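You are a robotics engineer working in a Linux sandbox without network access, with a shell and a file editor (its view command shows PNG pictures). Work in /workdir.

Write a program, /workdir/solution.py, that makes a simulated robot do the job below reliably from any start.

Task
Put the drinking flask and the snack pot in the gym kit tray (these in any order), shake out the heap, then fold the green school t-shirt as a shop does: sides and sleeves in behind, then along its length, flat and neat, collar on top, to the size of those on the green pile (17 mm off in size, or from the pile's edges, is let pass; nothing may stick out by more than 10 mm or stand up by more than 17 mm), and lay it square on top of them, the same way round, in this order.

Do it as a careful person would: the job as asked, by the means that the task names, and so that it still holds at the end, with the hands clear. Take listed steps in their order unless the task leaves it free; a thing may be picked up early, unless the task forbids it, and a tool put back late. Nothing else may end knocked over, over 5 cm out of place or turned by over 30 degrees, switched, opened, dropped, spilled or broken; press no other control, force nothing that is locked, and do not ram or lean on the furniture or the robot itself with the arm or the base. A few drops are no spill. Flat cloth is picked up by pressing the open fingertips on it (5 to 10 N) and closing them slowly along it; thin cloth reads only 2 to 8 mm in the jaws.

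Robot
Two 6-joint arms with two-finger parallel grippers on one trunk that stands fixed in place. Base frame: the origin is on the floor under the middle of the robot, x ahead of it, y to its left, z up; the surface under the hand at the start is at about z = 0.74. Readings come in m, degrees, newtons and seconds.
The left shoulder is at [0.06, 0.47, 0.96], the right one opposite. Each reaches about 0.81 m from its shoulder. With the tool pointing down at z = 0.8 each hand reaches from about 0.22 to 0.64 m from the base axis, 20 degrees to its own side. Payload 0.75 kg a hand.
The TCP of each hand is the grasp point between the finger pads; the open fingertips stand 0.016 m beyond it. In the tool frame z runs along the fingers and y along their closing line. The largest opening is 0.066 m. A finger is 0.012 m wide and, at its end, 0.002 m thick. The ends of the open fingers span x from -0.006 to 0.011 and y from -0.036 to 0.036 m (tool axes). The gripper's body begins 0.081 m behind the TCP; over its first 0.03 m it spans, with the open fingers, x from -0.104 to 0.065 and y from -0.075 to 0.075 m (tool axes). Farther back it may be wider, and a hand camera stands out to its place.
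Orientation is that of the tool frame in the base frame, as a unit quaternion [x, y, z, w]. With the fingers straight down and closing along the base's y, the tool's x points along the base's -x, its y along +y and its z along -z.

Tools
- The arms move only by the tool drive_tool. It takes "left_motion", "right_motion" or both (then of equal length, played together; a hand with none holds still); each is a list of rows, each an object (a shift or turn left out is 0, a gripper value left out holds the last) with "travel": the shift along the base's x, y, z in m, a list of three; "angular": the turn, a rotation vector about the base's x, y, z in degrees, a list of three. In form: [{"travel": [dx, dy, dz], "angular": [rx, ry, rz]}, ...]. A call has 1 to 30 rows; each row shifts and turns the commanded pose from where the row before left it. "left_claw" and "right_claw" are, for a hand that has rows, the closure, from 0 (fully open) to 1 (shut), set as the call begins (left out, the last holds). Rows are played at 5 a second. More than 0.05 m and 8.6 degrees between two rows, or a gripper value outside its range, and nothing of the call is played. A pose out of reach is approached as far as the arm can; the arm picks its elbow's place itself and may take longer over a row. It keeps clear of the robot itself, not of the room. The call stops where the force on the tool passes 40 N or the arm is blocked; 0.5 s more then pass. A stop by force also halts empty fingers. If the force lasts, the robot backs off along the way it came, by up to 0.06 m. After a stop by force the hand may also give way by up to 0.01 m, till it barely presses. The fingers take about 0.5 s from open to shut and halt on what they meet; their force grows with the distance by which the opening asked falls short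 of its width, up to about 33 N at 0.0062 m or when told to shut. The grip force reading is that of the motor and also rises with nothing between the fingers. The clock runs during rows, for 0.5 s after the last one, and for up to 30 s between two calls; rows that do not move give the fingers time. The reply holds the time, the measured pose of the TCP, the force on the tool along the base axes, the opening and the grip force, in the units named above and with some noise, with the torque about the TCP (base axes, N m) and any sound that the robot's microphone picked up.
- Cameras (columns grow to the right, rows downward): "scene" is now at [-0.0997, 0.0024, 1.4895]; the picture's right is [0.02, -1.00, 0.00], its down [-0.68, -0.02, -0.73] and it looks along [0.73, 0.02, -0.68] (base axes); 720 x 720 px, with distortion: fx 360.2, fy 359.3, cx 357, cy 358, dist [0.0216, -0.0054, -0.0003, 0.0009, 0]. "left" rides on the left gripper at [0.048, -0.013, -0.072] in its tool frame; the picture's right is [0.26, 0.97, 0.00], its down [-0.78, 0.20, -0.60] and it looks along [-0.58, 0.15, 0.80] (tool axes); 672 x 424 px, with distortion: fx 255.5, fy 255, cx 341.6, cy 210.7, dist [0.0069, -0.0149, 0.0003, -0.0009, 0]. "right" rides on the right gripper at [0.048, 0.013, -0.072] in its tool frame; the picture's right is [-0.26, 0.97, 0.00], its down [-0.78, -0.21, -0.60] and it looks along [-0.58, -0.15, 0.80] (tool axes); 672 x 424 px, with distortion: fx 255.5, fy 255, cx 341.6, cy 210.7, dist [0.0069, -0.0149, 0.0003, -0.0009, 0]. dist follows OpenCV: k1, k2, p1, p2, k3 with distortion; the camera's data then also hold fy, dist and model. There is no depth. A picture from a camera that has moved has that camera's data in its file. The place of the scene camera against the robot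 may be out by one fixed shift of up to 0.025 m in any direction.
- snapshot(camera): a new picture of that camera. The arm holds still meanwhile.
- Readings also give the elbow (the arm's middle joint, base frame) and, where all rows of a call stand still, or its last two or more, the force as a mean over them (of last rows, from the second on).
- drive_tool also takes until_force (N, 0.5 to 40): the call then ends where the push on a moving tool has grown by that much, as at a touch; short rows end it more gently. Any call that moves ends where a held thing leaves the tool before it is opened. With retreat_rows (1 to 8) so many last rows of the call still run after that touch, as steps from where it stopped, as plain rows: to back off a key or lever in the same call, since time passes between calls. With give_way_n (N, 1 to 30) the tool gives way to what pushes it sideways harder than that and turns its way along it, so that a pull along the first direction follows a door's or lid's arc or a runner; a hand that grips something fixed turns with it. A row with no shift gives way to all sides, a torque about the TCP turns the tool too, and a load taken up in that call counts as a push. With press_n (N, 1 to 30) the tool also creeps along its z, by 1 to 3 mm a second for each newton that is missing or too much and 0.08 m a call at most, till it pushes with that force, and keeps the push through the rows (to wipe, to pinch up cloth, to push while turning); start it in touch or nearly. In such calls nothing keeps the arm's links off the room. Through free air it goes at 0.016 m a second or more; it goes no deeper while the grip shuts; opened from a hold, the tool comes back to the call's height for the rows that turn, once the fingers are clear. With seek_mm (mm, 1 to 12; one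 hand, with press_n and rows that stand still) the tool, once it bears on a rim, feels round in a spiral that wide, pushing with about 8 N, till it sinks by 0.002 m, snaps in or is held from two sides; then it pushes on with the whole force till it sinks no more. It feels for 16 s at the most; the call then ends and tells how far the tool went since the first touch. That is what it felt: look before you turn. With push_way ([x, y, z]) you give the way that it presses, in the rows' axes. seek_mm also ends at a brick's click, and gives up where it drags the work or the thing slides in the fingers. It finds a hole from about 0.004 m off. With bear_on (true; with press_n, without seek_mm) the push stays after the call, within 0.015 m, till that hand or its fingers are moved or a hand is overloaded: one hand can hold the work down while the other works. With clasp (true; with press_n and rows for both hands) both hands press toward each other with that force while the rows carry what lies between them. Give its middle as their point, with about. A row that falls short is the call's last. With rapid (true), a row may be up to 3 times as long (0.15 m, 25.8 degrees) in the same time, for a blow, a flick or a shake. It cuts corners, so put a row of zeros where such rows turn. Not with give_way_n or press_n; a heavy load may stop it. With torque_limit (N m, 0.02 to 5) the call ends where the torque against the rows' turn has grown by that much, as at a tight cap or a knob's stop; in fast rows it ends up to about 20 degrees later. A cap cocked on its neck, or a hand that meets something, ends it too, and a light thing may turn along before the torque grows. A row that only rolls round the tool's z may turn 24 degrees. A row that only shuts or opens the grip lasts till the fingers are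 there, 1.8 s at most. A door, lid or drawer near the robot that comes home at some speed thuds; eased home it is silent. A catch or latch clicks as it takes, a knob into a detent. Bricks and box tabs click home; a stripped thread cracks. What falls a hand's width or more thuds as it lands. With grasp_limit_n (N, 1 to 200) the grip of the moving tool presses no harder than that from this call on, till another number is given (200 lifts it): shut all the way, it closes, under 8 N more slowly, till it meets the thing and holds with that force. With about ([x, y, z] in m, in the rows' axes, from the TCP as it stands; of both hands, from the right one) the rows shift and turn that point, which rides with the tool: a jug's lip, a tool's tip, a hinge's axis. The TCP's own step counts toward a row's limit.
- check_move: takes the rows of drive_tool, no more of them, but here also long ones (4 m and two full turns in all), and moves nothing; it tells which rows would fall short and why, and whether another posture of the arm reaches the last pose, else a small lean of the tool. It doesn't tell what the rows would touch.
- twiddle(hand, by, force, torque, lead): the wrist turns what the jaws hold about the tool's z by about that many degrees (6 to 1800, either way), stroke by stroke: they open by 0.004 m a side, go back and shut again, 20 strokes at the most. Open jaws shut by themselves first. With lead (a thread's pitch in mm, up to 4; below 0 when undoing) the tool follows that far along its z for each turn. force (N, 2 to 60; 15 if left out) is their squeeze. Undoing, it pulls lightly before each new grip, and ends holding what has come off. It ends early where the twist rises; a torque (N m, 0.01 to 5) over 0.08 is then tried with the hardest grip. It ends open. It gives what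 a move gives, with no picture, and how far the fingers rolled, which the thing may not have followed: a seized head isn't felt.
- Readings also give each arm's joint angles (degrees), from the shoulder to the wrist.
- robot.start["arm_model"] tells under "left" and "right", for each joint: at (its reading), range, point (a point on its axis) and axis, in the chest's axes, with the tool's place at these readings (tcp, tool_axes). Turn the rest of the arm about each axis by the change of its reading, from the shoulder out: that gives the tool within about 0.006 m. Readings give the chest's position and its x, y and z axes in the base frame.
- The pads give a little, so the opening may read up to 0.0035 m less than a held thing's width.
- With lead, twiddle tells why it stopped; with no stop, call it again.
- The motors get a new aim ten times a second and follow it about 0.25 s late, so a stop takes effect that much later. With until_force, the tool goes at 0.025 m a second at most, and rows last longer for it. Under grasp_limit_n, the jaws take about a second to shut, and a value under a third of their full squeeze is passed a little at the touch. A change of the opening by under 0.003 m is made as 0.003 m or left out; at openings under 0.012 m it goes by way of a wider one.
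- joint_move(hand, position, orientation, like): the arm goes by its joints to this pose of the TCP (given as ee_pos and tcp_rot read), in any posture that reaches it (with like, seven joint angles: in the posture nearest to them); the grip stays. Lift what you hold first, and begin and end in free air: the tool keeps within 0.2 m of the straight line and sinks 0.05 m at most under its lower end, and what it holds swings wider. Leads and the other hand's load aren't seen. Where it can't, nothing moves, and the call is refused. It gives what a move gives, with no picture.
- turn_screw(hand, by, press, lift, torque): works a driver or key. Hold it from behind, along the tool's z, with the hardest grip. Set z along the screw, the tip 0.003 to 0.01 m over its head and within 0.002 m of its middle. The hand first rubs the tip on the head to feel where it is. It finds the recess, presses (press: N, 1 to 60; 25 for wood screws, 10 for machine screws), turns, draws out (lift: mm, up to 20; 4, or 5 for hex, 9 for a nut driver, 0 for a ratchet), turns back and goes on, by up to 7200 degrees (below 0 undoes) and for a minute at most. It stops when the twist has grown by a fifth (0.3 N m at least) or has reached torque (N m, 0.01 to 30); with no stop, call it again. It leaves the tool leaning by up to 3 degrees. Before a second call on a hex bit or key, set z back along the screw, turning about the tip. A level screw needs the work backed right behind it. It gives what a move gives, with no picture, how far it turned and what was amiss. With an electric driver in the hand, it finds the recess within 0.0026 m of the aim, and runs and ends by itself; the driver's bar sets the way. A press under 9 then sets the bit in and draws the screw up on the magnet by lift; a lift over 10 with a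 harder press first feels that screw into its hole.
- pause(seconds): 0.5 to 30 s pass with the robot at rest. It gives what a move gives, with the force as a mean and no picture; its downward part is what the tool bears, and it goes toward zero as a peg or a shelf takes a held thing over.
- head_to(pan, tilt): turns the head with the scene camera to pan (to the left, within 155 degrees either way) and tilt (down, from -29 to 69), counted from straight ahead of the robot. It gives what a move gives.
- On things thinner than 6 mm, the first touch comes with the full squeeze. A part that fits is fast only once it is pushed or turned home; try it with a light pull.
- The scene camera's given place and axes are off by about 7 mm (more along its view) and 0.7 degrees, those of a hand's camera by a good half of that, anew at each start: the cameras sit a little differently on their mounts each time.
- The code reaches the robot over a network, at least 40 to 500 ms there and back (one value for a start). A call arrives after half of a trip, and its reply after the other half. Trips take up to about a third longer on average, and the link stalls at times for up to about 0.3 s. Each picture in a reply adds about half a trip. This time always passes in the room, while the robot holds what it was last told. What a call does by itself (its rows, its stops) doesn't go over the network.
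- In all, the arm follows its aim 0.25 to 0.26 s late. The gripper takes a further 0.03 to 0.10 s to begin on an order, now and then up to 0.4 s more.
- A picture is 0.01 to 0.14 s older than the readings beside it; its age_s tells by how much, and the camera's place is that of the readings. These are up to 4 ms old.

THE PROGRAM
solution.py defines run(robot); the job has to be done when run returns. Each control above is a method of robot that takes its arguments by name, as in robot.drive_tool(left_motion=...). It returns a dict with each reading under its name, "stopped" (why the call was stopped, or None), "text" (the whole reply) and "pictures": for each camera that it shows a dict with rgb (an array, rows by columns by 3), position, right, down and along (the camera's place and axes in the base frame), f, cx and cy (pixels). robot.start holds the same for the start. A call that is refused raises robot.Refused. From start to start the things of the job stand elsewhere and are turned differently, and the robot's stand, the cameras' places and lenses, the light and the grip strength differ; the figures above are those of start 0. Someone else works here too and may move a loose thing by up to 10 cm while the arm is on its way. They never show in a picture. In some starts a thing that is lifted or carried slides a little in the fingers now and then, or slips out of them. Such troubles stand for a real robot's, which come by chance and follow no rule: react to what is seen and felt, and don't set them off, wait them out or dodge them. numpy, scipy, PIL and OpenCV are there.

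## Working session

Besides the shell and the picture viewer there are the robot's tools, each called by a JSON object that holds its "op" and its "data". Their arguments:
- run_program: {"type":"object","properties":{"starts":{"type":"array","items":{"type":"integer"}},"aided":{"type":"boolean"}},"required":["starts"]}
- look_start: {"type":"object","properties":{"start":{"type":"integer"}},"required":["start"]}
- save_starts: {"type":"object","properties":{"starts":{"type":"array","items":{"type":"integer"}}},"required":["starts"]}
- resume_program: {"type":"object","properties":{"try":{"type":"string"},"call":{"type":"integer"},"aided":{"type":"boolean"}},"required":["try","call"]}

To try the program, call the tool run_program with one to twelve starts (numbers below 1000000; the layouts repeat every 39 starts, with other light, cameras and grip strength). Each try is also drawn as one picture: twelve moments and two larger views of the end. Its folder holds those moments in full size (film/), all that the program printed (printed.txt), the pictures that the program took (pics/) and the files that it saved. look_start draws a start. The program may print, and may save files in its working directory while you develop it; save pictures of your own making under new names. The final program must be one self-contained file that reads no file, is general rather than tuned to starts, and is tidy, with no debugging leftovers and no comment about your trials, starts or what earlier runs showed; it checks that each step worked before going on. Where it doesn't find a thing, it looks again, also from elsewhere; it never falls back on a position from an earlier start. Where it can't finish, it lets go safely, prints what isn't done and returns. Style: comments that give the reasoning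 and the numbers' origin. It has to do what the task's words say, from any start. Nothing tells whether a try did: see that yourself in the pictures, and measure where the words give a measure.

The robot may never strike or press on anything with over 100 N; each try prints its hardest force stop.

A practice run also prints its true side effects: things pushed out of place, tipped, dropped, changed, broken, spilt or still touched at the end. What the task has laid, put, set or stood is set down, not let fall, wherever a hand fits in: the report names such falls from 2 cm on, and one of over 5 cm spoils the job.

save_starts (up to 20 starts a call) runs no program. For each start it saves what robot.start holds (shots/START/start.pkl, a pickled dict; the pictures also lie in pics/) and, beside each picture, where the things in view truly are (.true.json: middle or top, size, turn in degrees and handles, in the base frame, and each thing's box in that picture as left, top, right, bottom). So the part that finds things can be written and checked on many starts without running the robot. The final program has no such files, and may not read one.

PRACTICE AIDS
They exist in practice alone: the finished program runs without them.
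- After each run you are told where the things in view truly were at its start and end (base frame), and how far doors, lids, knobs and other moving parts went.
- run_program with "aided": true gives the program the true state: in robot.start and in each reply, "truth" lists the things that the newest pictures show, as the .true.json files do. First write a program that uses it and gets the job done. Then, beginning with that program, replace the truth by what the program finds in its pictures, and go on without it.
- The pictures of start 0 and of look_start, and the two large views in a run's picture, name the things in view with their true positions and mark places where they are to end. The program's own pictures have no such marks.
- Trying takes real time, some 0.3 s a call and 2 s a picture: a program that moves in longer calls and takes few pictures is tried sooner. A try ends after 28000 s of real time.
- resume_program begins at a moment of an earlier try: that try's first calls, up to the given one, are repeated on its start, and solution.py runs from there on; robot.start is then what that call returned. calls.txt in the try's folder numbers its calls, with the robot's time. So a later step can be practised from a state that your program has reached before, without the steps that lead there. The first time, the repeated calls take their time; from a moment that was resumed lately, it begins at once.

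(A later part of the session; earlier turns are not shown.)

```bash
cd /workdir/dev; cat pile.py job.py m1.py debug.py
```

```text
# ----------------------------------------------------------------------------------------------
# Onto the pile
# ----------------------------------------------------------------------------------------------
BOARD_LEFT = -0.165         # y of the board's left edge
MEETING = -0.212            # y of the pile's middle at which both hands work on it, clear of the tray
CHEST = 0.025               # the height of the folded shirt's chest over what it lies on


def push_pile(bench, aside):
    """The right hand's open fingertips push the pile so far to the left. They have to pass over the
    board and under the upper shirt, so they feel for the ground first."""
    # The pile squares itself to the two tips, which are some degrees off their reading. So they are
    # turned against the turn that it has taken so far.
    yaw, push = bench.pile_home[2] - np.clip(bench.pile[2] - bench.pile_home[2], -10, 10), np.array([0, np.sign(aside)])
    turn = tool(yaw + 90, 25, bearing(push))        # leant, the fingers keep off the shirts on top
    start = bench.pile[:2] + (0.005, 0) - push * (PACKET_WIDE / 2 + FINGER_EDGE + 0.024)
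    back = -turn.apply(UP)
    bench.go({"right": [(at(bench.aim["right"][0], max(bench.aim["right"][0][2] - TABLE, 0.16)), None),
                        (at(start, 0.015) + back * 0.14, turn), (at(start, 0.015), None)]}, claw=0)
    bench.press(["right"], 3, rows=10)
    # Drawing in towards its shoulder, the arm sinks by 5 mm more than it does reaching out.
    height = bench.tip("right")[2] - TABLE + (0.016 if aside > 0 else 0.021) - (BOARD if start[1] < BOARD_LEFT else 0)
    bench.move({"right": [(at(start, height + 0.02), None), (at(start, height), None),
                          (at(start + push * (abs(aside) + 0.024), height), None), (None, None)]}, speed=0.06)
    off = at(bench.aim["right"][0][:2] - push * 0.02, height)
    bench.go({"right": [(off, None), (off + back * 0.15, None), (PARK["right"] + (0, -0.1, 0), tool(40))]})


def slide_pile(bench, y):
    """Its outline changes with a third shirt on it, so the print on top tells how far it has gone."""
    give = 0.008        # of the cloth and the soft arm; it grows by what a push has fallen short
    for attempt in range(5):
        aside = y - bench.pile[1]
        if abs(aside) < 0.018:
            return
        to_print = see_pile(bench, PILE_TOP + CHEST / 2)[1] - bench.pile
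        push_pile(bench, aside + np.sign(aside) * give)
        bench.pile = bench.pile + (0, aside / 2, 0)     # the middle of where it may be now
        bench.pile = see_pile(bench, PILE_TOP + CHEST / 2)[1] - to_print
        log('SLID', np.round(bench.pile, 3), 'to', round(y, 3), 'home', np.round(bench.pile_home, 3)); pile_truth('  ')  #dbg
        give = np.clip(give + (y - bench.pile[1]) * np.sign(aside) / 2, 0, 0.025)
    raise Trouble("the pile does not slide")


def draw_pile_near(bench):
    """The left arm is too short for the pile, so the pile comes some way to meet it."""
    bench.pile = bench.find("pile", near=(bench.pile, 0.13))
    if bench.pile_home is None:
        bench.pile_home = bench.pile
    slide_pile(bench, MEETING)


def push_pile_back(bench):
    if bench.pile_home is not None:
        slide_pile(bench, bench.pile_home[1])


def see_packet(bench):
    """Checks the folded shirt. Returns its picture, the pose of its crease, and how far to the left of
    its middle line the sun lies."""
    cloth = see_shirt(bench, 0.012)
    pose, length, widths = cloth.oblong(0)
    sun = see_sun(cloth.view, bench.balance, on_shirt(pose, (length - 0.105, 0)), CHEST)
    log('PACKET', np.round(pose, 3), round(length, 3), np.round(widths, 3), 'sun', sun is not None and np.round(in_shirt(pose, sun) - (length, 0), 3), len(cloth.print), 'bulge', round(cloth.bulge(pose, length), 4))  #dbg
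    if sun is None or abs(in_shirt(pose, sun)[1]) > 0.025:
        raise Trouble("the chest does not lie on top")
    # The raised crease makes it seem 8 mm shorter, and its rounded sides 3 mm wider than it is.
    # A sleeve that sticks out by 10 mm bulges by half of that from the line fitted through it.
    if (abs(length + 0.008 - PACKET_LONG) > 0.02 or np.abs(widths - 0.003 - PACKET_WIDE).max() > 0.02
            or cloth.bulge(pose, length) > 0.005):
        raise Trouble("the length is not folded neatly")
    return cloth, pose, in_shirt(pose, sun)[1]


def grips_pose(bench):
    """Midway between the hands, and the bearing square to them."""
    left, right = bench.spot("left"), bench.spot("right")
    return np.r_[(left + right) / 2, bearing(left - right) - 90]


def lay_on_pile(bench):
    """Both hands draw the folded shirt onto the pile by the corners of its crease, where all layers are
    joined. Its open end trails, so no flap can fall out. Returns the pose that its print should have."""
    see_packet(bench)
    draw_pile_near(bench)
    cloth, pose, aside = see_packet(bench)
    below = see_pile(bench, PILE_TOP)[1]
    # With sun over sun the collars agree. Let go, the shirt settles by 3 mm and 1.5 degrees to the left.
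    goal = np.r_[on_shirt(below, (0, aside - 0.003)), below[2]]
    take_hold(bench, corner_grips(cloth, pose, 0.007), 0.06)
    start, half = grips_pose(bench), bench.span() / 2 + 0.004
    sun_held = np.array([0.068, aside - in_shirt(pose, start)[1]])      # seen from the grips
    end = np.r_[on_shirt(goal, -sun_held), goal[2] + start[2] - pose[2] - 1.5]
    log('END', 'below', np.round(below, 3), 'goal', np.round(goal, 3), 'end', np.round(end, 3), 'half', round(half, 3), 'skew', round(start[2] - pose[2], 1))  #dbg

    def follow(stations, speed, lags=dict.fromkeys(HANDS, 0)):
        """Stations are (middle, yaw, height). The left hand leans the more, which keeps its camera off the print."""
        carry(bench, {hand: [(at(xy + way(yaw + 90) * half * SIDE[hand], height) - lags[hand],
                              corner_turn(hand, yaw, 26 + 4 * SIDE[hand])) for xy, yaw, height in stations]
                      for hand in HANDS}, speed=speed)

    # It swings round its open end to beyond the pile, and comes over the far edge askew to miss the tray.
    over, askew = PILE_TOP + 0.045, 42 - end[2]
    follow([(start[:2], start[2], 0.04), (start[:2] + (0.015, -0.07), start[2] + 22, over),
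            (on_shirt(end, (0.18, -0.01)), 42, over), (on_shirt(end, (0.12, -0.015)), end[2] + askew * 0.57, over - 0.005),
            (on_shirt(end, (0.065, -0.008)), end[2] + askew * 0.18, over - 0.012),
            (on_shirt(end, (0.025, -0.005)), end[2], PILE_TOP + 0.024)], 0.09)
    for attempt in range(4):
        # The camera's error is the same for both suns. Cloth can be drawn, but hardly pushed.
        held = grips_pose(bench)
        sun = see_sun(bench.look(), bench.balance, on_shirt(held, sun_held), PILE_TOP + CHEST)
        if sun is None:
            sun = on_shirt(held, sun_held)
        sun_held, (ahead, left) = in_shirt(held, sun), -in_shirt(goal, sun)
        turn = end[2] - held[2]
        log('STEER', round(ahead, 4), round(left, 4), round(turn, 1), 'held', np.round(sun_held, 3))  #dbg
        if ahead > -0.004 and abs(left) < 0.004 and abs(turn) < 1.5 or attempt == 3:
            break
        middle = sun + turned(held[:2] - sun, turn) + turned((min(ahead, 0.002), left), goal[2])
        follow([(middle, end[2], PILE_TOP + 0.017)], 0.05, {hand: bench.lag(hand) for hand in HANDS})
    let_go(bench, HANDS, 0.022)
    bench.go({hand: [(bench.aim[hand][0] + np.r_[way(end[2] + 135 * SIDE[hand]) * 0.035, rise], None) for rise in (0.008, 0.08)]
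              for hand in HANDS}, speed=0.1)
    bench.go({"left": [(at((0.38, 0.1), 0.13), tool(-90, 35))], "right": [(PARK["right"] + (0, -0.1, 0), tool(0))]}, claw=0); bench.picture("left")  #dbg
    bench.park()
    return goal


def check_on_pile(bench, goal):
    """Print up, square, and nothing hanging over. The pile's own foot seems to stick out by 2 to 3 cm
    on the two sides that face the head."""
    top, found = see_pile(bench, PILE_TOP + CHEST)
    outline = in_shirt(bench.pile, top.outline)
    beyond = np.r_[outline.max(0), -outline.min(0)] - np.tile((PACKET_LONG, PACKET_WIDE), 2) / 2 - (0, 0.02, 0.03, 0)
    log('CHECK', 'print', len(top.print), np.round(in_shirt(goal, found), 3), round(found[2] - goal[2], 1), 'beyond', np.round(beyond, 3)); pile_truth('LAID')  #dbg
    if np.abs(in_shirt(goal, found)).max() > 0.015 or abs(found[2] - goal[2]) > 12 or beyond.max() > 0.018:
        raise Trouble("the shirt does not lie square on the pile")


# ----------------------------------------------------------------------------------------------
# The job
# ----------------------------------------------------------------------------------------------
def lay_aside(bench):
    """An empty hand makes way. Whatever cloth is held comes down on the bare table and is let go."""
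    held = holding(bench)
    if len(held) == 1:
        bench.park([OTHER[held[0]]])
    if held:
        shift = np.array([0, max(-0.08 - min(bench.spot(hand)[1] for hand in held), 0), 0])
        ends = {hand: np.clip(bench.tip(hand) + shift, (0.28, -1, TABLE + 0.1), (0.55, 0.42, 2)) for hand in held}
        bench.move({hand: [(at(bench.tip(hand), end[2] - TABLE), None), (end, None),
                           aloft(hand, end[:2], 0.055, yaw_of(bench.wish[hand]))] for hand, end in ends.items()})
    let_go(bench, HANDS)
    bench.park()


def fetch(bench):
    """If the shirt lies on the pile or elsewhere beyond the left hand, the right one brings it back."""
    try:
        cloth, floor = see_shirt(bench, 0.012), 0.01
        if loose_ends(cloth):
            return
        spot = from_plan(np.unravel_index(np.argmin(cloth.outside), cloth.mask.shape))      # deepest in the cloth
    except Trouble:
        spot, floor = bench.pile[:2], PILE_TOP + 0.015
    press_on(bench, {"right": (spot, pinch_turn("right", spot, outwards("right", spot)))}, 0.05, floor, 5)
    if shut(bench, ["right"], rows=6):
        carry(bench, {"right": [aloft("right", xy, height) for xy, height in
                                ((spot, 0.15), (spot, 0.56), ((0.38, 0.08), 0.56), ((0.42, 0.08), 0.06))]})
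    lay_aside(bench)


def fold_shirt(bench):
    """Cloth that has gone wrong is hard to put right in place, so any failure leads back to a heap."""
    for attempt in range(5):
        try:
            if attempt:
                lay_aside(bench)
                fetch(bench)
            bench.pile = bench.find("pile", near=PILE_SIDE)
            push_pile_back(bench)
            pickle.dump(bench.pile, open('pile.pkl', 'wb'))  #dbg
            hands = shake_out(bench)
            second_side(bench, hands, *first_side(bench, *hands))
            fold_length(bench, *turn_strip(bench, hands[1]))
            check_on_pile(bench, lay_on_pile(bench))
            return
        except Trouble as trouble:
            print(f"The fold has failed: {trouble}.")
            log('TROUBLE', trouble)  #dbg
            if bench.reply['clock'] > 260: raise  #dbg
    raise Trouble("the shirt would not fold")


def run(robot):
    bench = Bench(robot)
    steps = [("calibrate the head camera", Bench.calibrate),
             ("put the flask and the snack pot in the tray", stow),
             ("shake out the shirt, fold it and lay it on the pile", fold_shirt),
             ("push the pile back to its place", push_pile_back)]
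    for number, (_, step) in enumerate(steps):
        try:
            step(bench)
            pickle.dump((bench.fix, bench.offset, bench.balance, bench.hand_balance, bench.mount), open('cal.pkl', 'wb'))  #dbg
        except Trouble as trouble:
            print(f"Stopped, as {trouble}. Not done: " + "; ".join(task for task, _ in steps[number:]) + ".")
            try:
                lay_aside(bench)
            except Trouble as further:
                print(f"The hands have not made way, as {further}.")
            return
    inspect(bench)  #dbg
    print("Done.")

run=guarded(run)

# ---- development only
import os, time, pickle, sys
START=int(os.getcwd().split('start')[-1].split('_')[0]) if 'start' in os.path.basename(os.getcwd()) else 0
_T0=time.time(); _LOG=open('log.txt','a') if 'runs' in os.getcwd() else sys.stdout
TRUTH=[None]; PICS=[]
def log(*a):
    print(*a,file=_LOG,flush=True)
def truth(name='green school t-shirt'):
    t=[x for x in (TRUTH[0] or []) if x['name']==name]
    return t[0] if t else None
_move=Arms.move; _pic=Arms.picture; _NCALL=[0]
def _caller():
    f=sys._getframe(2)
    while f.f_code.co_name in('go','carry','follow'): f=f.f_back
    return f
def _lmove(s,paths,*a,**k):
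    stop=_move(s,paths,*a,**k); r=s.reply
    o='[%4.0f|%5.1f] %s'%(time.time()-_T0,r['clock'],(_caller()).f_code.co_name[:12].ljust(12))
    for h in paths:
        z=s.turn(h).apply(UP)
        o+=' %s %s e=%s l=%.0f F=%s w=%.1f'%(h[0].upper(),np.round(s.tip(h),3),np.round((s.tip(h)-s.aim[h][0])*1000).astype(int),np.degrees(np.arccos(min(-z[2],1))),np.round(r[h+'_contact_force']).astype(int),r[h+'_width']*1000)
    ex=[l for l in r['text'].split('\n') if not l.startswith(('left_','right_','clock','chest','head','left joints allow','right joints allow','stops so far'))]
    log(o,*ex); _state(s)
    return stop
def _lpic(s,camera):
    r=s.robot.snapshot(camera=camera); TRUTH[0]=r.get('truth') or TRUTH[0]; t=truth()
    f=sorted(x for x in os.listdir('pics') if x.endswith(camera+'.png'))
    f=f[-1] if f else '?'
    log('  pic',f,*((t['own_corners'],t.get('neck'),'open',t['lies_open'],'top',t['top_z']) if t and camera=='scene' else ()))
    PICS.append(dict(file=f,reply={k:v for k,v in s.reply.items() if k not in('pictures','truth')},truth=TRUTH[0],aim={h:(s.aim[h][0],s.aim[h][1].as_quat()) for h in HANDS},wish={h:s.wish[h].as_quat() for h in HANDS}))
    pickle.dump(PICS,open('pics.pkl','wb')); _state(s)
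    return r['pictures'][camera]
Arms.move=_lmove; Arms.picture=_lpic

_locate=locate
def locate(view,balance,name,near,within):
    p,q=_locate(view,balance,name,near,within)
    N={'pot':'snack pot','flask':'drinking flask','tray':'gym kit tray','pile':'folded green t-shirt'}
    t=truth(N.get(name))
    log('  locate',name,np.round(p,3),'q=%.2f'%q,*(('err',np.round((p[:2]-t['centre'][:2])*1000)) if t else ()))
    return p,q
def guarded(f):
    def run(robot):
        try: f(robot)
        except Exception as e:
            import traceback; log(traceback.format_exc()); print('ERR',repr(e)[:100])
    return run
def resumed(robot,run_dir):
    """dev: a Bench in the state of an earlier run at this moment"""
    d='/workdir/runs/'+run_dir; now=robot.start['clock']; log('resume at',now,sorted(robot.start)[:4])
    b=Bench(robot)
    b.fix,b.offset,b.balance,b.hand_balance,b.mount=(pickle.load(open(d+"/cal.pkl","rb"))+(0,))[:5]
    pickle.dump((b.fix,b.offset,b.balance,b.hand_balance),open('cal.pkl','wb'))
    if os.path.exists(d+'/pile.pkl'): b.pile=pickle.load(open(d+'/pile.pkl','rb')); pickle.dump(b.pile,open('pile.pkl','wb'))
    if os.path.exists(d+'/states.pkl'): S=pickle.load(open(d+'/states.pkl','rb'))
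    else: S=[dict(p,clock=p['reply']['clock']) for p in pickle.load(open(d+'/pics.pkl','rb'))]
    p=[p for p in S if p['clock']<=now+0.05][-1]
    for h in HANDS:
        b.aim[h]=(p['aim'][h][0],Rotation.from_quat(p['aim'][h][1])); b.wish[h]=Rotation.from_quat(p['wish'][h]) if 'wish' in p else b.aim[h][1]
    STATES.append(p)
    return b
STATES=[]
def _state(s):
    STATES.append(dict(clock=s.reply['clock'],aim={h:(s.aim[h][0],s.aim[h][1].as_quat()) for h in HANDS},wish={h:s.wish[h].as_quat() for h in HANDS}))
    pickle.dump(STATES,open('states.pkl','wb'))
def pile_truth(tag):
    for t in TRUTH[0] or []:
        if t['name']=='green school t-shirt': log(tag,'shirt',t['centre'],t['corners'],t['top_z'])
    log(tag,'pile',[(t['centre'],t['yaw']) for t in TRUTH[0] or [] if t['name']=='folded green t-shirt'])

def inspect(b):
    b.go({'right':[(at(b.pile[:2]+(-0.01,-0.013),0.27),tool(0,-22)),(None,None),(None,None)]},claw=0); b.picture('right')
    b.park(['right']); b.look(); pile_truth('END')
```

```bash
cd /workdir/dev; cat handle.py unfold.py
```

```text
# ----------------------------------------------------------------------------------------------
# Handling cloth
# ----------------------------------------------------------------------------------------------
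NEAR_EDGE = 0.25        # nearer than this, an upright gripper would meet the robot's own platform
PINCH_REACH = 0.70      # from the shoulder; farther out the fingers lean too much for a firm pinch
HOLDS, FIRM = 0.0008, 0.0015    # empty jaws read 0, a pinch of front and back together 1.9 mm or more
PINCH, INSET = 0.04, 0.016      # the opening for a pinch, and how far in from the edge its middle lies
ASIDE = {"left": (0.33, 0.36), "right": (0.33, -0.32)}      # from here the hands hide none of the shirt
WIDEST = 0.495          # between two grips: the shirt's diagonal, less what the fingers take
# The hands' stations (x, height) that hang the shirt up, and that lay it with its lower end near or far.
HANG = (0.42, 0.46)
LAY_NEAR = [(0.26, 0.42), (0.28, 0.32), (0.37, 0.18), (0.49, 0.07), (0.605, 0.012)]
LAY_FAR = [(0.63, 0.42), (0.61, 0.32), (0.52, 0.18), (0.40, 0.07), (0.28, 0.012)]


def in_reach(hand, xy):
    return xy[0] > NEAR_EDGE and np.linalg.norm(xy - SHOULDER[hand][:2]) < PINCH_REACH


def pinch_turn(hand, xy, yaw):
    """The tool's turn for a pinch: both fingertips level, closing as nearly across `yaw` as the
    reach allows."""
    out = outwards(hand, xy)
    options = [(abs(wrap(out + aside - yaw, 180)) + 0.2 * abs(aside) + lean + 2 * max(lean - 30, 0), out + aside, lean)
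               for aside in range(-90, 91, 6) for lean in range(0, 51, 2)]
    for _, yaw, lean in sorted(options):
        if xy[0] > NEAR_EDGE + 0.002 * lean * way(yaw)[0]:
            turn = tool(yaw, lean)
            if all(reachable(hand, at(xy, height), turn) for height in (-0.01, 0.02)):
                return turn
    raise Trouble("the cloth is out of reach")


def press_on(bench, poses, opening, floor, force):
    """Presses the open fingertips on the cloth. poses: {hand: (xy, turn)}."""
    bench.go({hand: [(at(bench.aim[hand][0], max(bench.aim[hand][0][2] - TABLE, 0.07)), None),
                     (at(xy, floor + 0.09), turn), (at(xy, floor + 0.03), None)] for hand, (xy, turn) in poses.items()},
             claw=closure(opening))
    # The tips touch at a reading up to 7 mm off the table's height, so the last bit goes by feel.
    bench.move({hand: [(at(xy, floor + 0.008) - bench.lag(hand), None)] for hand, (xy, _) in poses.items()}, speed=0.06)
    bench.press(poses, force, rows=5)


def shut(bench, hands, rows=3):
    """Returns the hands that then hold cloth."""
    for attempt in range(3):
        bench.grip(hands, 0, rows)
        if all(bench.opening(hand) < 0.02 for hand in hands):
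            break
    return [hand for hand in holding(bench, hands) if bench.opening(hand) > FIRM]


def take_hold(bench, grips, opening=PINCH):
    """Pinches the cloth's edge. grips: {hand: (point on the edge, way inwards, the tool's turn or just its
    yaw)}. A wider opening takes a deeper bite. A hand that gets too little tries again: wider, harder and
    farther in."""
    for attempt in range(3):
        poses = {}
        for hand, (point, inwards, turn) in grips.items():
            spot = point + inwards * (INSET + (opening - PINCH) / 3 + 0.006 * attempt)
            poses[hand] = (spot, turn if isinstance(turn, Rotation) else pinch_turn(hand, spot, turn))
        press_on(bench, poses, opening + 0.005 * attempt, 0, 5.5 + attempt)
        got = shut(bench, grips, rows=6)
        grips = {hand: grip for hand, grip in grips.items() if hand not in got}
        if not grips:
            return
        log('MISSED', list(grips))  #dbg
        bench.move({hand: [(bench.tip(hand) + UP * 0.02, None)] for hand in grips})     # pressed down, fingers jam
        let_go(bench, grips)
    raise Trouble("the fingers get no hold of the cloth")


def tip_grip(cloth, point):
    inwards = cloth.inwards(point)
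    return point, inwards, bearing(inwards)


def holding(bench, hands=HANDS):
    return [hand for hand in hands if HOLDS < bench.opening(hand) < 0.025]


def carry(bench, paths, **options):
    """A move at whose end all its hands must still hold the cloth."""
    bench.go(paths, **options)
    if len(holding(bench, paths)) < len(paths):
        raise Trouble("the shirt has slipped from the fingers")


def let_go(bench, hands, opening=0.03):
    for attempt in range(4):            # a gripper may start late
        hands = [hand for hand in hands if bench.opening(hand) < opening - 0.004]
        if hands:
            bench.grip(hands, opening + 0.001 * attempt, rows=3)


def wipe_off(bench, ways, ends, rise=0.02):
    """The fingers open a little and leave sideways, which lays down the cloth that stood between them."""
    let_go(bench, HANDS, 0.016)
    bench.go({hand: [(bench.aim[hand][0] + np.r_[ways[hand] * 0.025, height], None) for height in (rise, 0.08)] + [ends[hand]]
              for hand in HANDS})


def aloft(hand, xy, height, yaw=None):
    """A way point whose tool leans outwards the more the higher and farther it is, which keeps the
    wrist bent by some 35 degrees and the elbow well short of straight."""
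    lean = 115 * height + 120 * max(np.linalg.norm(xy - SHOULDER[hand][:2]) - 0.52, 0)
    return at(xy, height), tool(outwards(hand, xy) if yaw is None else yaw, lean, outwards(hand, xy))


def abreast(ys, stations, yaws=None):
    """Paths through the stations (x, height) that keep each hand at its y."""
    return {hand: [aloft(hand, (x, ys[hand]), height, yaws and yaws[hand]) for x, height in stations] for hand in HANDS}


def lift(bench, paths):
    carry(bench, {hand: [(bench.aim[hand][0] + UP * 0.09, None)] + path for hand, path in paths.items()})


def shake(bench, ends, times=1):
    """Jerks the hanging shirt down and up again, to the way points {hand: end}."""
    carry(bench, {hand: [(tip - UP * 0.1, turn), (None, None), (tip, None), (None, None)] * times
                  for hand, (tip, turn) in ends.items()}, speed=0.7, rapid=True)


def see_hanging(bench):
    """How far the middle of the cloth's upper edge hangs below the hands, and whether its print shows."""
    view, right = bench.look(), bench.tip("right")
    green = likeness(view, bench.balance, *GREEN)

    def sheet(shares, drops):
        share, drop = np.meshgrid(shares, drops)
        return right + (bench.tip("left") - right) * share[..., None] - UP * drop[..., None]

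    cloth = ndimage.uniform_filter(view.sample(green, sheet(np.linspace(0.3, 0.7, 50), np.arange(0, 0.22, 0.005))), 5) > 0.55
    whole = sheet(np.linspace(-0.1, 1.1, 200), np.arange(-0.05, 0.4, 0.002))
    marks = printed(view.sample(green, whole), view.sample(view.rgb, whole)).sum()      # 1100 or more, or next to none
    log('  marks', marks)  #dbg
    return np.percentile(cloth.argmax(0), 70) * 0.005, marks > 400


def hang_taut(bench, right_y, yaws=None):
    """Both hands lift the shirt and shake it out. The pull is far too small to be felt, so they part
    by the slack that the sag of its upper edge shows. Returns the y of each hand, and whether the
    shirt's front faces the robot."""
    ys = {"right": right_y, "left": right_y + bench.span() + 0.01}
    lift(bench, abreast(ys, [HANG], yaws))
    for attempt in range(4):
        shake(bench, {hand: path[0] for hand, path in abreast(ys, [HANG], yaws).items()})
        (sag, facing), span = see_hanging(bench), ys["left"] - right_y
        log('SAG', round(sag, 3), 'span', round(span, 3))  #dbg
        if sag < 0.018 or span > WIDEST - 0.005:
            break
        ys["left"] += min(2.4 * sag ** 2 / span + 0.005, 0.06, WIDEST - span)     # a sagging rope's slack
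    return ys, facing


def spread(bench, paths):
    """Swings the hanging shirt out, so that its lower end lands first, and draws it flat."""
    carry(bench, paths, speed=0.7, rows=[2, 2, 2, 3, 4], rapid=True)


# ----------------------------------------------------------------------------------------------
# Shaking out the heap
# ----------------------------------------------------------------------------------------------
PACKET_WIDE, PACKET_LONG = 0.189, 0.229     # the shirts on the pile
FOLD_LINE = (0.077, 0.100)      # from the middle line to the pinches for a side fold, at hem and shoulder
BY_EDGE = (0.135, 0.135)        # the same for pinches just inside the hem's corner and the shoulder's seam


def draw_out(bench):
    """The left hand lifts the shirt, shakes it and draws it across the table. What trails is the
    point farthest from the grip, so a corner of the hem or the end of a sleeve."""
    # The way is 0.1 m longer than the shirt, which pulls out a tip that has landed tucked under.
    start, end = np.array([0.28, -0.09]), np.array([0.62, 0.39])

    def over(share, height):
        return aloft("left", start + (end - start) * share, height)

    lift(bench, {"left": [over(0.2, 0.56)]})
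    shake(bench, {"left": over(0.2, 0.56)}, times=2)
    carry(bench, {"left": [over(0, 0.53), over(0.15, 0.42), over(0.6, 0.14), over(1, 0.025)]}, speed=0.3)


def loose_ends(cloth):
    """The heap's corners that the left hand reaches, those that stick out farthest first."""
    # On its far side the heap's outline is that of its top, with bare table at the seeming place.
    corners = [point for point in cloth.corners(0.03)[0] if cloth.inwards(point)[0] > -0.6]
    corners.sort(key=lambda point: -np.linalg.norm(point - cloth.middle))
    return [point for point in corners + [cloth.nearest(SHOULDER["left"][:2])] if in_reach("left", point)]


def take_both_ends(bench, cloth, tips):
    """The left hand draws the shirt out by the first of these tips, and the right one takes what trails."""
    # From a corner, the shirt trails by 0.48 m, or by down to 0.38 m if its end stays curled.
    for enough in (0.375, 0.34, 0.32, 0.30):
        tips = [point for point in tips if in_reach("left", point)]
        if not tips:
            raise Trouble("the shirt is out of reach")
        log('ONE', np.round(tips[0], 3))  #dbg
        take_hold(bench, {"left": tip_grip(cloth, tips[0])})
        draw_out(bench)
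        cloth = see_shirt(bench)
        tips = cloth.tips(bench.spot("left"))
        lengths = np.linalg.norm(tips - bench.spot("left"), axis=1)
        log('strip', np.round(tips[:3], 3).tolist(), np.round(lengths[:3], 3))  #dbg
        ends = [point for point in tips[lengths > enough] if in_reach("right", point)]
        if ends:
            return take_hold(bench, {"right": tip_grip(cloth, ends[0])})
        let_go(bench, ["left"])
    raise Trouble("the heap does not come apart")


def lay_by_ends(bench):
    """Held by two points, the shirt is shaken and laid away from the robot, so that what hung lowest
    lies where both hands reach it."""
    paths = abreast(hang_taut(bench, -0.14)[0], LAY_NEAR)
    paths["left"][-1][0][1] -= 0.025    # slack, or it would spring away when one hand lets go
    spread(bench, paths)


def better_grip(bench, cloth):
    """Which hand is to take which part of the shirt next, and by what grip; None if the outline makes
    no sense. Held by its diagonal, the shirt lies doubled, and the shoulder above the held hem corner
    sticks out. Held by both sleeves, it lies open with the hem towards the robot."""
    left, right = bench.spot("left"), bench.spot("right")
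    pose, misfit = cloth.pose_from_grips(left, right)
    held = dict(zip(HANDS, in_shirt(pose, [left, right])))
    log('found', round(misfit, 4), np.round(pose, 3), np.round(in_shirt(pose, [left, right]), 3).tolist())  #dbg
    low, high = sorted(HANDS, key=lambda hand: held[hand][0])
    if held[low][0] < 0.09:
        side = np.sign(held[low][1])
        hand, part, tip = high, "shoulder", on_shirt(pose, (0.382, BY_EDGE[1] * side))
        point, inwards = cloth.nearest(tip), unit(bench.spot(low) - tip)
        # If the other half reaches over the new line between the hands, it may stay hung over it.
        line = unit(held[high] - held[low])
        shoulder, hem = (abs(wrap(bearing(spot - held[low]) - bearing(line)))
                         for spot in (in_shirt(pose, tip), CORNERS["hem", -side][0]))
        log('clear', round(shoulder - hem))  #dbg
        safe = shoulder > hem - 18      # degrees; the fit is good to 10, and a corner of 4 cm slips off
    else:
        tip, inner = on_shirt(pose, CORNERS["hem", np.sign(held["left"][1])])
        hand, part, point, inwards = "left", "hem", cloth.corner_near(tip, inner), unit(inner - tip)
        safe = point is not None and held[low][0] > 0.2
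    if misfit > 0.011 or not safe or np.linalg.norm(point - tip) > 0.035 or not in_reach(hand, point):
        return None
    return hand, part, (point, inwards, bearing(inwards))


def shake_out(bench):
    """Ends with the shirt held along one side. Returns the hand at the hem and the one at the shoulder."""
    cloth = see_shirt(bench, 0.012)
    take_both_ends(bench, cloth, loose_ends(cloth))
    for attempt in range(7):
        lay_by_ends(bench)
        cloth = see_shirt(bench)
        better = better_grip(bench, cloth)
        if better is None:
            # Whatever the hands hold, the part that hung lowest is a true corner to start from.
            lowest = cloth.tips((bench.spot("left") + bench.spot("right")) / 2 + (0.3, 0))
            log('AGAIN')  #dbg
            let_go(bench, HANDS)
            bench.park(["right"])
            take_both_ends(bench, cloth, lowest)
            continue
        hand, part, grip = better
        log('NEXT', hand, part, np.round(grip[0], 3))  #dbg
        let_go(bench, [hand])
        take_hold(bench, {hand: grip})
        if part == "shoulder":
            return OTHER[hand], hand
    raise Trouble("the shirt does not fall open")
```

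```bash
cd /workdir/dev; cat motion.py camera.py
```

```text
import math

import cv2
import numpy as np
from scipy import ndimage, optimize
from scipy.spatial.transform import Rotation

# ----------------------------------------------------------------------------------------------
# The arms
# ----------------------------------------------------------------------------------------------
HANDS = ("left", "right")
SIDE = {"left": 1.0, "right": -1.0}
OTHER = {"left": "right", "right": "left"}
SHOULDER = {hand: np.array([0.06, 0.47 * SIDE[hand], 0.96]) for hand in HANDS}
UPPER_ARM, FOREARM, WRIST_TO_TCP = 0.3059, 0.300, 0.200     # link lengths from arm_model
TCP_TO_TIP = 0.016
TABLE = 0.74
UP = np.array([0.0, 0.0, 1.0])
FINGERS_DOWN = Rotation.from_quat([0, 1, 0, 0])


class Trouble(Exception):
    """A step went wrong in a way that its caller has to deal with."""


def unit(v):
    return np.asarray(v, float) / max(np.linalg.norm(v), 1e-9)


def way(degrees):
    return np.array([math.cos(math.radians(degrees)), math.sin(math.radians(degrees))])


def bearing(v):
    return math.degrees(math.atan2(v[1], v[0]))


def wrap(degrees, period=360.0):
    return (degrees + period / 2) % period - period / 2


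def at(xy, height):
    """The point so high above the table."""
    return np.array([xy[0], xy[1], TABLE + height])


def leaning(lean, towards):
    """The turn that swings hanging fingers by `lean` degrees towards that bearing."""
    return Rotation.from_rotvec([*(way(towards - 90) * lean), 0], degrees=True)


def tool(yaw=0.0, lean=0.0, towards=None):
    """Fingers down, closing across the bearing `yaw`, then leant (by default towards `yaw`)."""
    return (leaning(lean, yaw if towards is None else towards)
            * Rotation.from_euler("z", yaw, degrees=True) * FINGERS_DOWN)


def yaw_of(turn):
    return bearing(turn.apply((0, 1, 0))) - 90


def outwards(hand, point):
    return bearing(np.asarray(point)[:2] - SHOULDER[hand][:2])


def posture(hand, tip, turn):
    """Inverse kinematics: the wrist's distance from the shoulder, then the angles of the shoulder and
    of the wrist's three joints."""
    wrist = tip - turn.apply(UP) * (WRIST_TO_TCP + TCP_TO_TIP) - SHOULDER[hand]
    span = np.clip(np.linalg.norm(wrist), 0.1, UPPER_ARM + FOREARM - 0.001)
    rise = math.atan2(math.hypot(wrist[0], wrist[1]), wrist[2])
    upper = rise - math.acos((UPPER_ARM ** 2 + span ** 2 - FOREARM ** 2) / (2 * UPPER_ARM * span))
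    fore = rise + math.acos((FOREARM ** 2 + span ** 2 - UPPER_ARM ** 2) / (2 * FOREARM * span))
    axes = (Rotation.from_euler("ZY", [math.atan2(wrist[1], wrist[0]), fore]).inv() * turn).as_matrix()
    roll, spin = bearing(axes[:2, 2]), bearing((-axes[2, 0], axes[2, 1]))
    # The upper arm stands 11.3 degrees ahead of the shoulder's reading.
    return span, math.degrees(upper) - 11.3, roll, bearing((axes[2, 2], math.hypot(*axes[:2, 2]))), spin


def reachable(hand, tip, turn):
    """Keeps off the joints' ends (70, 126 and 175 degrees) and the two singular postures. Close to full
    stretch, 0.606 m, the joints' friction reads as tens of newtons at the tool."""
    span, shoulder, roll, pitch, spin = posture(hand, tip, turn)
    return 0.2 < span < 0.588 and shoulder < 69 and 14 < pitch < 122 and abs(roll) < 130 and abs(spin) < 168


def within_reach(hand, tip, turn):
    """`turn`, leant from or to the shoulder by as little as lets the arm get there; else None."""
    towards = outwards(hand, tip)
    for lean in sorted(range(-40, 111, 2), key=abs):
        if reachable(hand, tip, leaning(lean, towards) * turn):
            short = lean - 2 * np.sign(lean)
            while abs(lean - short) > 0.3:
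                middle = (short + lean) / 2
                if reachable(hand, tip, leaning(middle, towards) * turn):
                    lean = middle
                else:
                    short = middle
            return leaning(lean, towards) * turn
    return None


def blend(first, second, share):
    return Rotation.from_rotvec((second * first.inv()).as_rotvec() * share) * first


class Arms:
    """Moves the fingertips through way points. A way point is (tip, turn); None keeps either."""

    def __init__(self, robot):
        self.robot = robot
        self.reply = robot.start if "left_ee_pos" in robot.start else robot.pause(seconds=0.5)
        self.aim, self.wish = {}, {}
        self.offset = {hand: np.zeros(3) for hand in HANDS}     # from the readings to the truth
        for hand in HANDS:
            self.take_over(hand)

    def take_over(self, hand):
        """After a stop the robot's commanded pose is the measured one."""
        self.aim[hand] = (self.tip(hand), self.turn(hand))
        self.wish[hand] = self.turn(hand)

    def turn(self, hand):
        return Rotation.from_quat(self.reply[hand + "_tcp_rot"])

    def tip(self, hand):
        return self.reply[hand + "_ee_pos"] + self.offset[hand] + self.turn(hand).apply(UP) * TCP_TO_TIP

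    def opening(self, hand):
        return self.reply[hand + "_width"]

    def plan(self, paths, speed, rows, rapid):
        """The poses of all rows, five a second; the hands pass their way points together."""
        factor = 3 if rapid else 1
        longest, widest = min(speed * 0.2, 0.046 * factor), 8.4 * factor
        poses = {hand: [self.aim[hand]] for hand in paths}
        wish = {hand: self.wish[hand] for hand in paths}
        for leg in range(max(map(len, paths.values()))):
            ends = {}
            for hand, path in paths.items():
                tip, turn = path[leg] if leg < len(path) else (None, None)
                ends[hand] = (poses[hand][-1][0] if tip is None else np.asarray(tip, float),
                              wish[hand] if turn is None else turn)
            count = max(rows[leg] if leg < len(rows) else 1, *(
                math.ceil(np.linalg.norm(ends[hand][0] - poses[hand][-1][0]) / longest - 1e-6)
                for hand in paths))
            while True:
                steps = {hand: self.leg(hand, poses[hand][-1][0], wish[hand], *ends[hand], count)
                         for hand in paths}
                sharpest = max(math.degrees((b[1] * a[1].inv()).magnitude()) for hand in paths
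                               for a, b in zip([poses[hand][-1]] + steps[hand], steps[hand]))
                if sharpest <= widest:
                    break
                count = math.ceil(count * min(sharpest / widest, 30) + 0.01)
                if count > 120:
                    raise Trouble("no smooth way for the wrist")
            for hand in paths:
                poses[hand] += steps[hand]
                wish[hand] = ends[hand][1]
        return poses, wish

    def leg(self, hand, tip, turn, end_tip, end_turn, count):
        steps = []
        for share in np.arange(1, count + 1) / count:
            point = tip + (end_tip - tip) * share
            pose = within_reach(hand, point, blend(turn, end_turn, share))
            if pose is None:
                raise Trouble(f"the {hand} hand cannot reach {np.round(point, 3)}")
            steps.append((point, pose))
        return steps

    def move(self, paths, speed=0.23, rows=(), claw=None, **options):
        """Plays the paths ({hand: way points}); `rows` are the least rows for each leg.
        Returns why the robot stopped short, or None."""
        poses, wish = self.plan(paths, speed, rows, options.get("rapid", False))
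        motions = {}
        for hand in paths:
            tcp = [tip - turn.apply(UP) * TCP_TO_TIP for tip, turn in poses[hand]]
            turns = [turn for _, turn in poses[hand]]
            motions[hand] = [
                {"travel": (tcp[i + 1] - tcp[i]).tolist(),
                 "angular": (turns[i + 1] * turns[i].inv()).as_rotvec(degrees=True).tolist()}
                for i in range(len(tcp) - 1)]
            closure = claw.get(hand) if isinstance(claw, dict) else claw
            if closure is not None:
                options[hand + "_claw"] = closure
        for first in range(0, len(motions[hand]), 30):
            try:
                self.reply = self.robot.drive_tool(
                    **{hand + "_motion": motions[hand][first:first + 30] for hand in paths}, **options)
            except self.robot.Refused as refusal:
                raise Trouble(f"a move was refused: {refusal}") from refusal
            stop = self.reply["stopped"] or ("out of reach" if "out of reach" in self.reply["text"] else None)
            if stop:
                for hand in paths:
                    self.take_over(hand)
                return stop
        for hand in paths:
            self.aim[hand], self.wish[hand] = poses[hand][-1], wish[hand]
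        return None

    def picture(self, camera):
        return self.robot.snapshot(camera=camera)["pictures"][camera]


# ----------------------------------------------------------------------------------------------
# The cameras
# ----------------------------------------------------------------------------------------------
class View:
    """A picture with its camera. `fix` corrects the camera's place (m) and its aim (rad)."""

    def __init__(self, picture, fix=(0.0,) * 6):
        self.picture = picture
        self.rgb = picture["rgb"]
        self.place = np.array(picture["position"], float) + fix[:3]
        given = Rotation.from_matrix(np.array([picture[key] for key in ("right", "down", "along")]).T)
        self.axes = (Rotation.from_rotvec(fix[3:]) * given).as_matrix()
        self.focal = np.array([picture["f"], picture.get("fy", picture["f"])])
        self.centre = np.array([picture["cx"], picture["cy"]])
        self.dist = np.array(picture.get("dist", np.zeros(5)), float)

    def pixel(self, points):
        local = (np.asarray(points, float) - self.place) @ self.axes
        depth = np.maximum(local[..., 2], 1e-3)
        x, y = local[..., 0] / depth, local[..., 1] / depth
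        k1, k2, p1, p2, k3 = self.dist
        square = np.minimum(x * x + y * y, 3.0)     # the lens model holds inside the picture only
        radial = 1 + square * (k1 + square * (k2 + square * k3))
        return np.stack([x * radial + 2 * p1 * x * y + p2 * (square + 2 * x * x),
                         y * radial + 2 * p2 * x * y + p1 * (square + 2 * y * y)], -1) * self.focal + self.centre

    def ray(self, pixels):
        flat = ((np.asarray(pixels, float) - self.centre) / self.focal).reshape(-1, 1, 2)
        flat = cv2.undistortPoints(flat, np.eye(3), self.dist).reshape(-1, 2)
        return (np.c_[flat, np.ones(len(flat))] @ self.axes.T).reshape(*np.shape(pixels)[:-1], 3)

    def on_plane(self, pixels, height):
        """x and y of what these pixels show, if it is so high above the table."""
        rays = self.ray(pixels)
        return self.place[:2] + rays[..., :2] * (TABLE + height - self.place[2]) / rays[..., 2:]

    def sample(self, image, points):
        pixels = self.pixel(points).astype(np.float32)
        return cv2.remap(image, pixels[..., 0], pixels[..., 1], cv2.INTER_LINEAR)


def finger_fit(view, tip, turn, opening, side, shifts):
    """How well one open finger, a dark wedge against the table, fits at each shift in the picture."""
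    def darkness(along, beyond):
        along, beyond = np.broadcast_arrays(np.atleast_1d(along), beyond)
        points = tip + turn.apply(np.c_[np.full(along.size, FINGER_EDGE), side * (opening / 2 + beyond), along])
        spots = view.pixel(points)[None] + shifts[:, None]
        return ndimage.map_coordinates(dark, [spots[..., 1], spots[..., 0]], order=1).mean(1)

    grey = cv2.cvtColor(view.rgb, cv2.COLOR_RGB2GRAY).astype(np.float32)
    column, row = np.round(view.pixel(tip)).astype(int)
    bright = np.percentile(grey[max(row - 30, 0):row + 30, max(column - 40, 0):column + 40], 70)
    dark = np.clip((0.85 - grey / bright) / 0.65, 0, 1)
    back = np.linspace(0.002, 0.022, 6)
    beside = darkness(-back[:4], -0.006) + darkness(-back[:3], 0.010 + 0.6 * back[:3])
    return darkness(-back, 0.001 + 0.2 * back) - beside / 3 - darkness(0.005, np.array([-0.002, 0.001, 0.004])) / 2


FINGER_EDGE = 0.006     # tool x of the finger's edge that faces the head: half its width


def square(reach, step):
    steps = np.arange(-reach, reach + step / 2, step)
    return np.stack(np.meshgrid(steps, steps), -1).reshape(-1, 2)


def see_fingertips(shots):
    """For each shot (hand, view, tip, turn, opening) that shows both fingers: the hand, the point
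    between their ends and its pixel. All are off by about the same shift, that of the camera."""
    shifts = square(30, 1.0)                        # 25 mm, 7 mm and 0.7 degrees, with room to spare
    fits = [ndimage.maximum_filter(finger_fit(*shot[1:], side, shifts).reshape(61, 61), 5)
            for shot in shots for side in (1, -1)]
    shifts = shifts[np.argmax(ndimage.gaussian_filter(sum(fits), 1))] + square(5, 0.25)
    found = []
    for hand, view, tip, turn, opening in shots:
        fits = np.array([finger_fit(view, tip, turn, opening, side, shifts) for side in (1, -1)])
        if fits.max(1).min() > 0.35:
            point = tip + turn.apply((FINGER_EDGE, 0, 0))
            found.append((hand, point, view.pixel(point) + shifts[fits.argmax(1)].mean(0)))
    return found


def finger_gap_offset(view, tip, turn):
    """How far to one side a hand's camera sees the gap between its open fingers, black against the table."""
    across, edges = np.arange(0, 0.065, 0.0005), []
    for side in (1, -1):
        line = tip + turn.apply(np.c_[0 * across - FINGER_EDGE, across * side, 0 * across - 0.016])
        bright = ndimage.grey_closing(view.sample(view.rgb, line[None])[0].max(1), 11)     # without thin shadows
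        edges.append(across[np.argmax(bright < 0.4 * np.median(bright[:40]))])
    return (edges[0] - edges[1]) / 2


def fit_camera(picture, sightings):
    """The correction of the head camera, and of each arm's readings, that puts the fingertips where
    they were seen. Also gives by how many pixels each sighting is missed."""
    hands, points, pixels = (np.array(part) for part in zip(*sightings))
    likely = np.array([0.016] * 3 + [math.radians(0.7)] * 3 + [0.004] * 4)

    def misses(fix):
        offsets = np.where((hands == "left")[:, None], [*fix[6:8], 0], [*fix[8:], 0])
        return View(picture, fix[:6]).pixel(points + offsets) - pixels

    fix = optimize.least_squares(lambda fix: np.r_[misses(fix).ravel(), fix / likely * 0.7], np.zeros(10),
                                 x_scale=likely, loss="soft_l1", f_scale=1.5).x
    return fix[:6], {"left": np.r_[fix[6:8], 0], "right": np.r_[fix[8:], 0]}, np.linalg.norm(misses(fix), axis=1)
```

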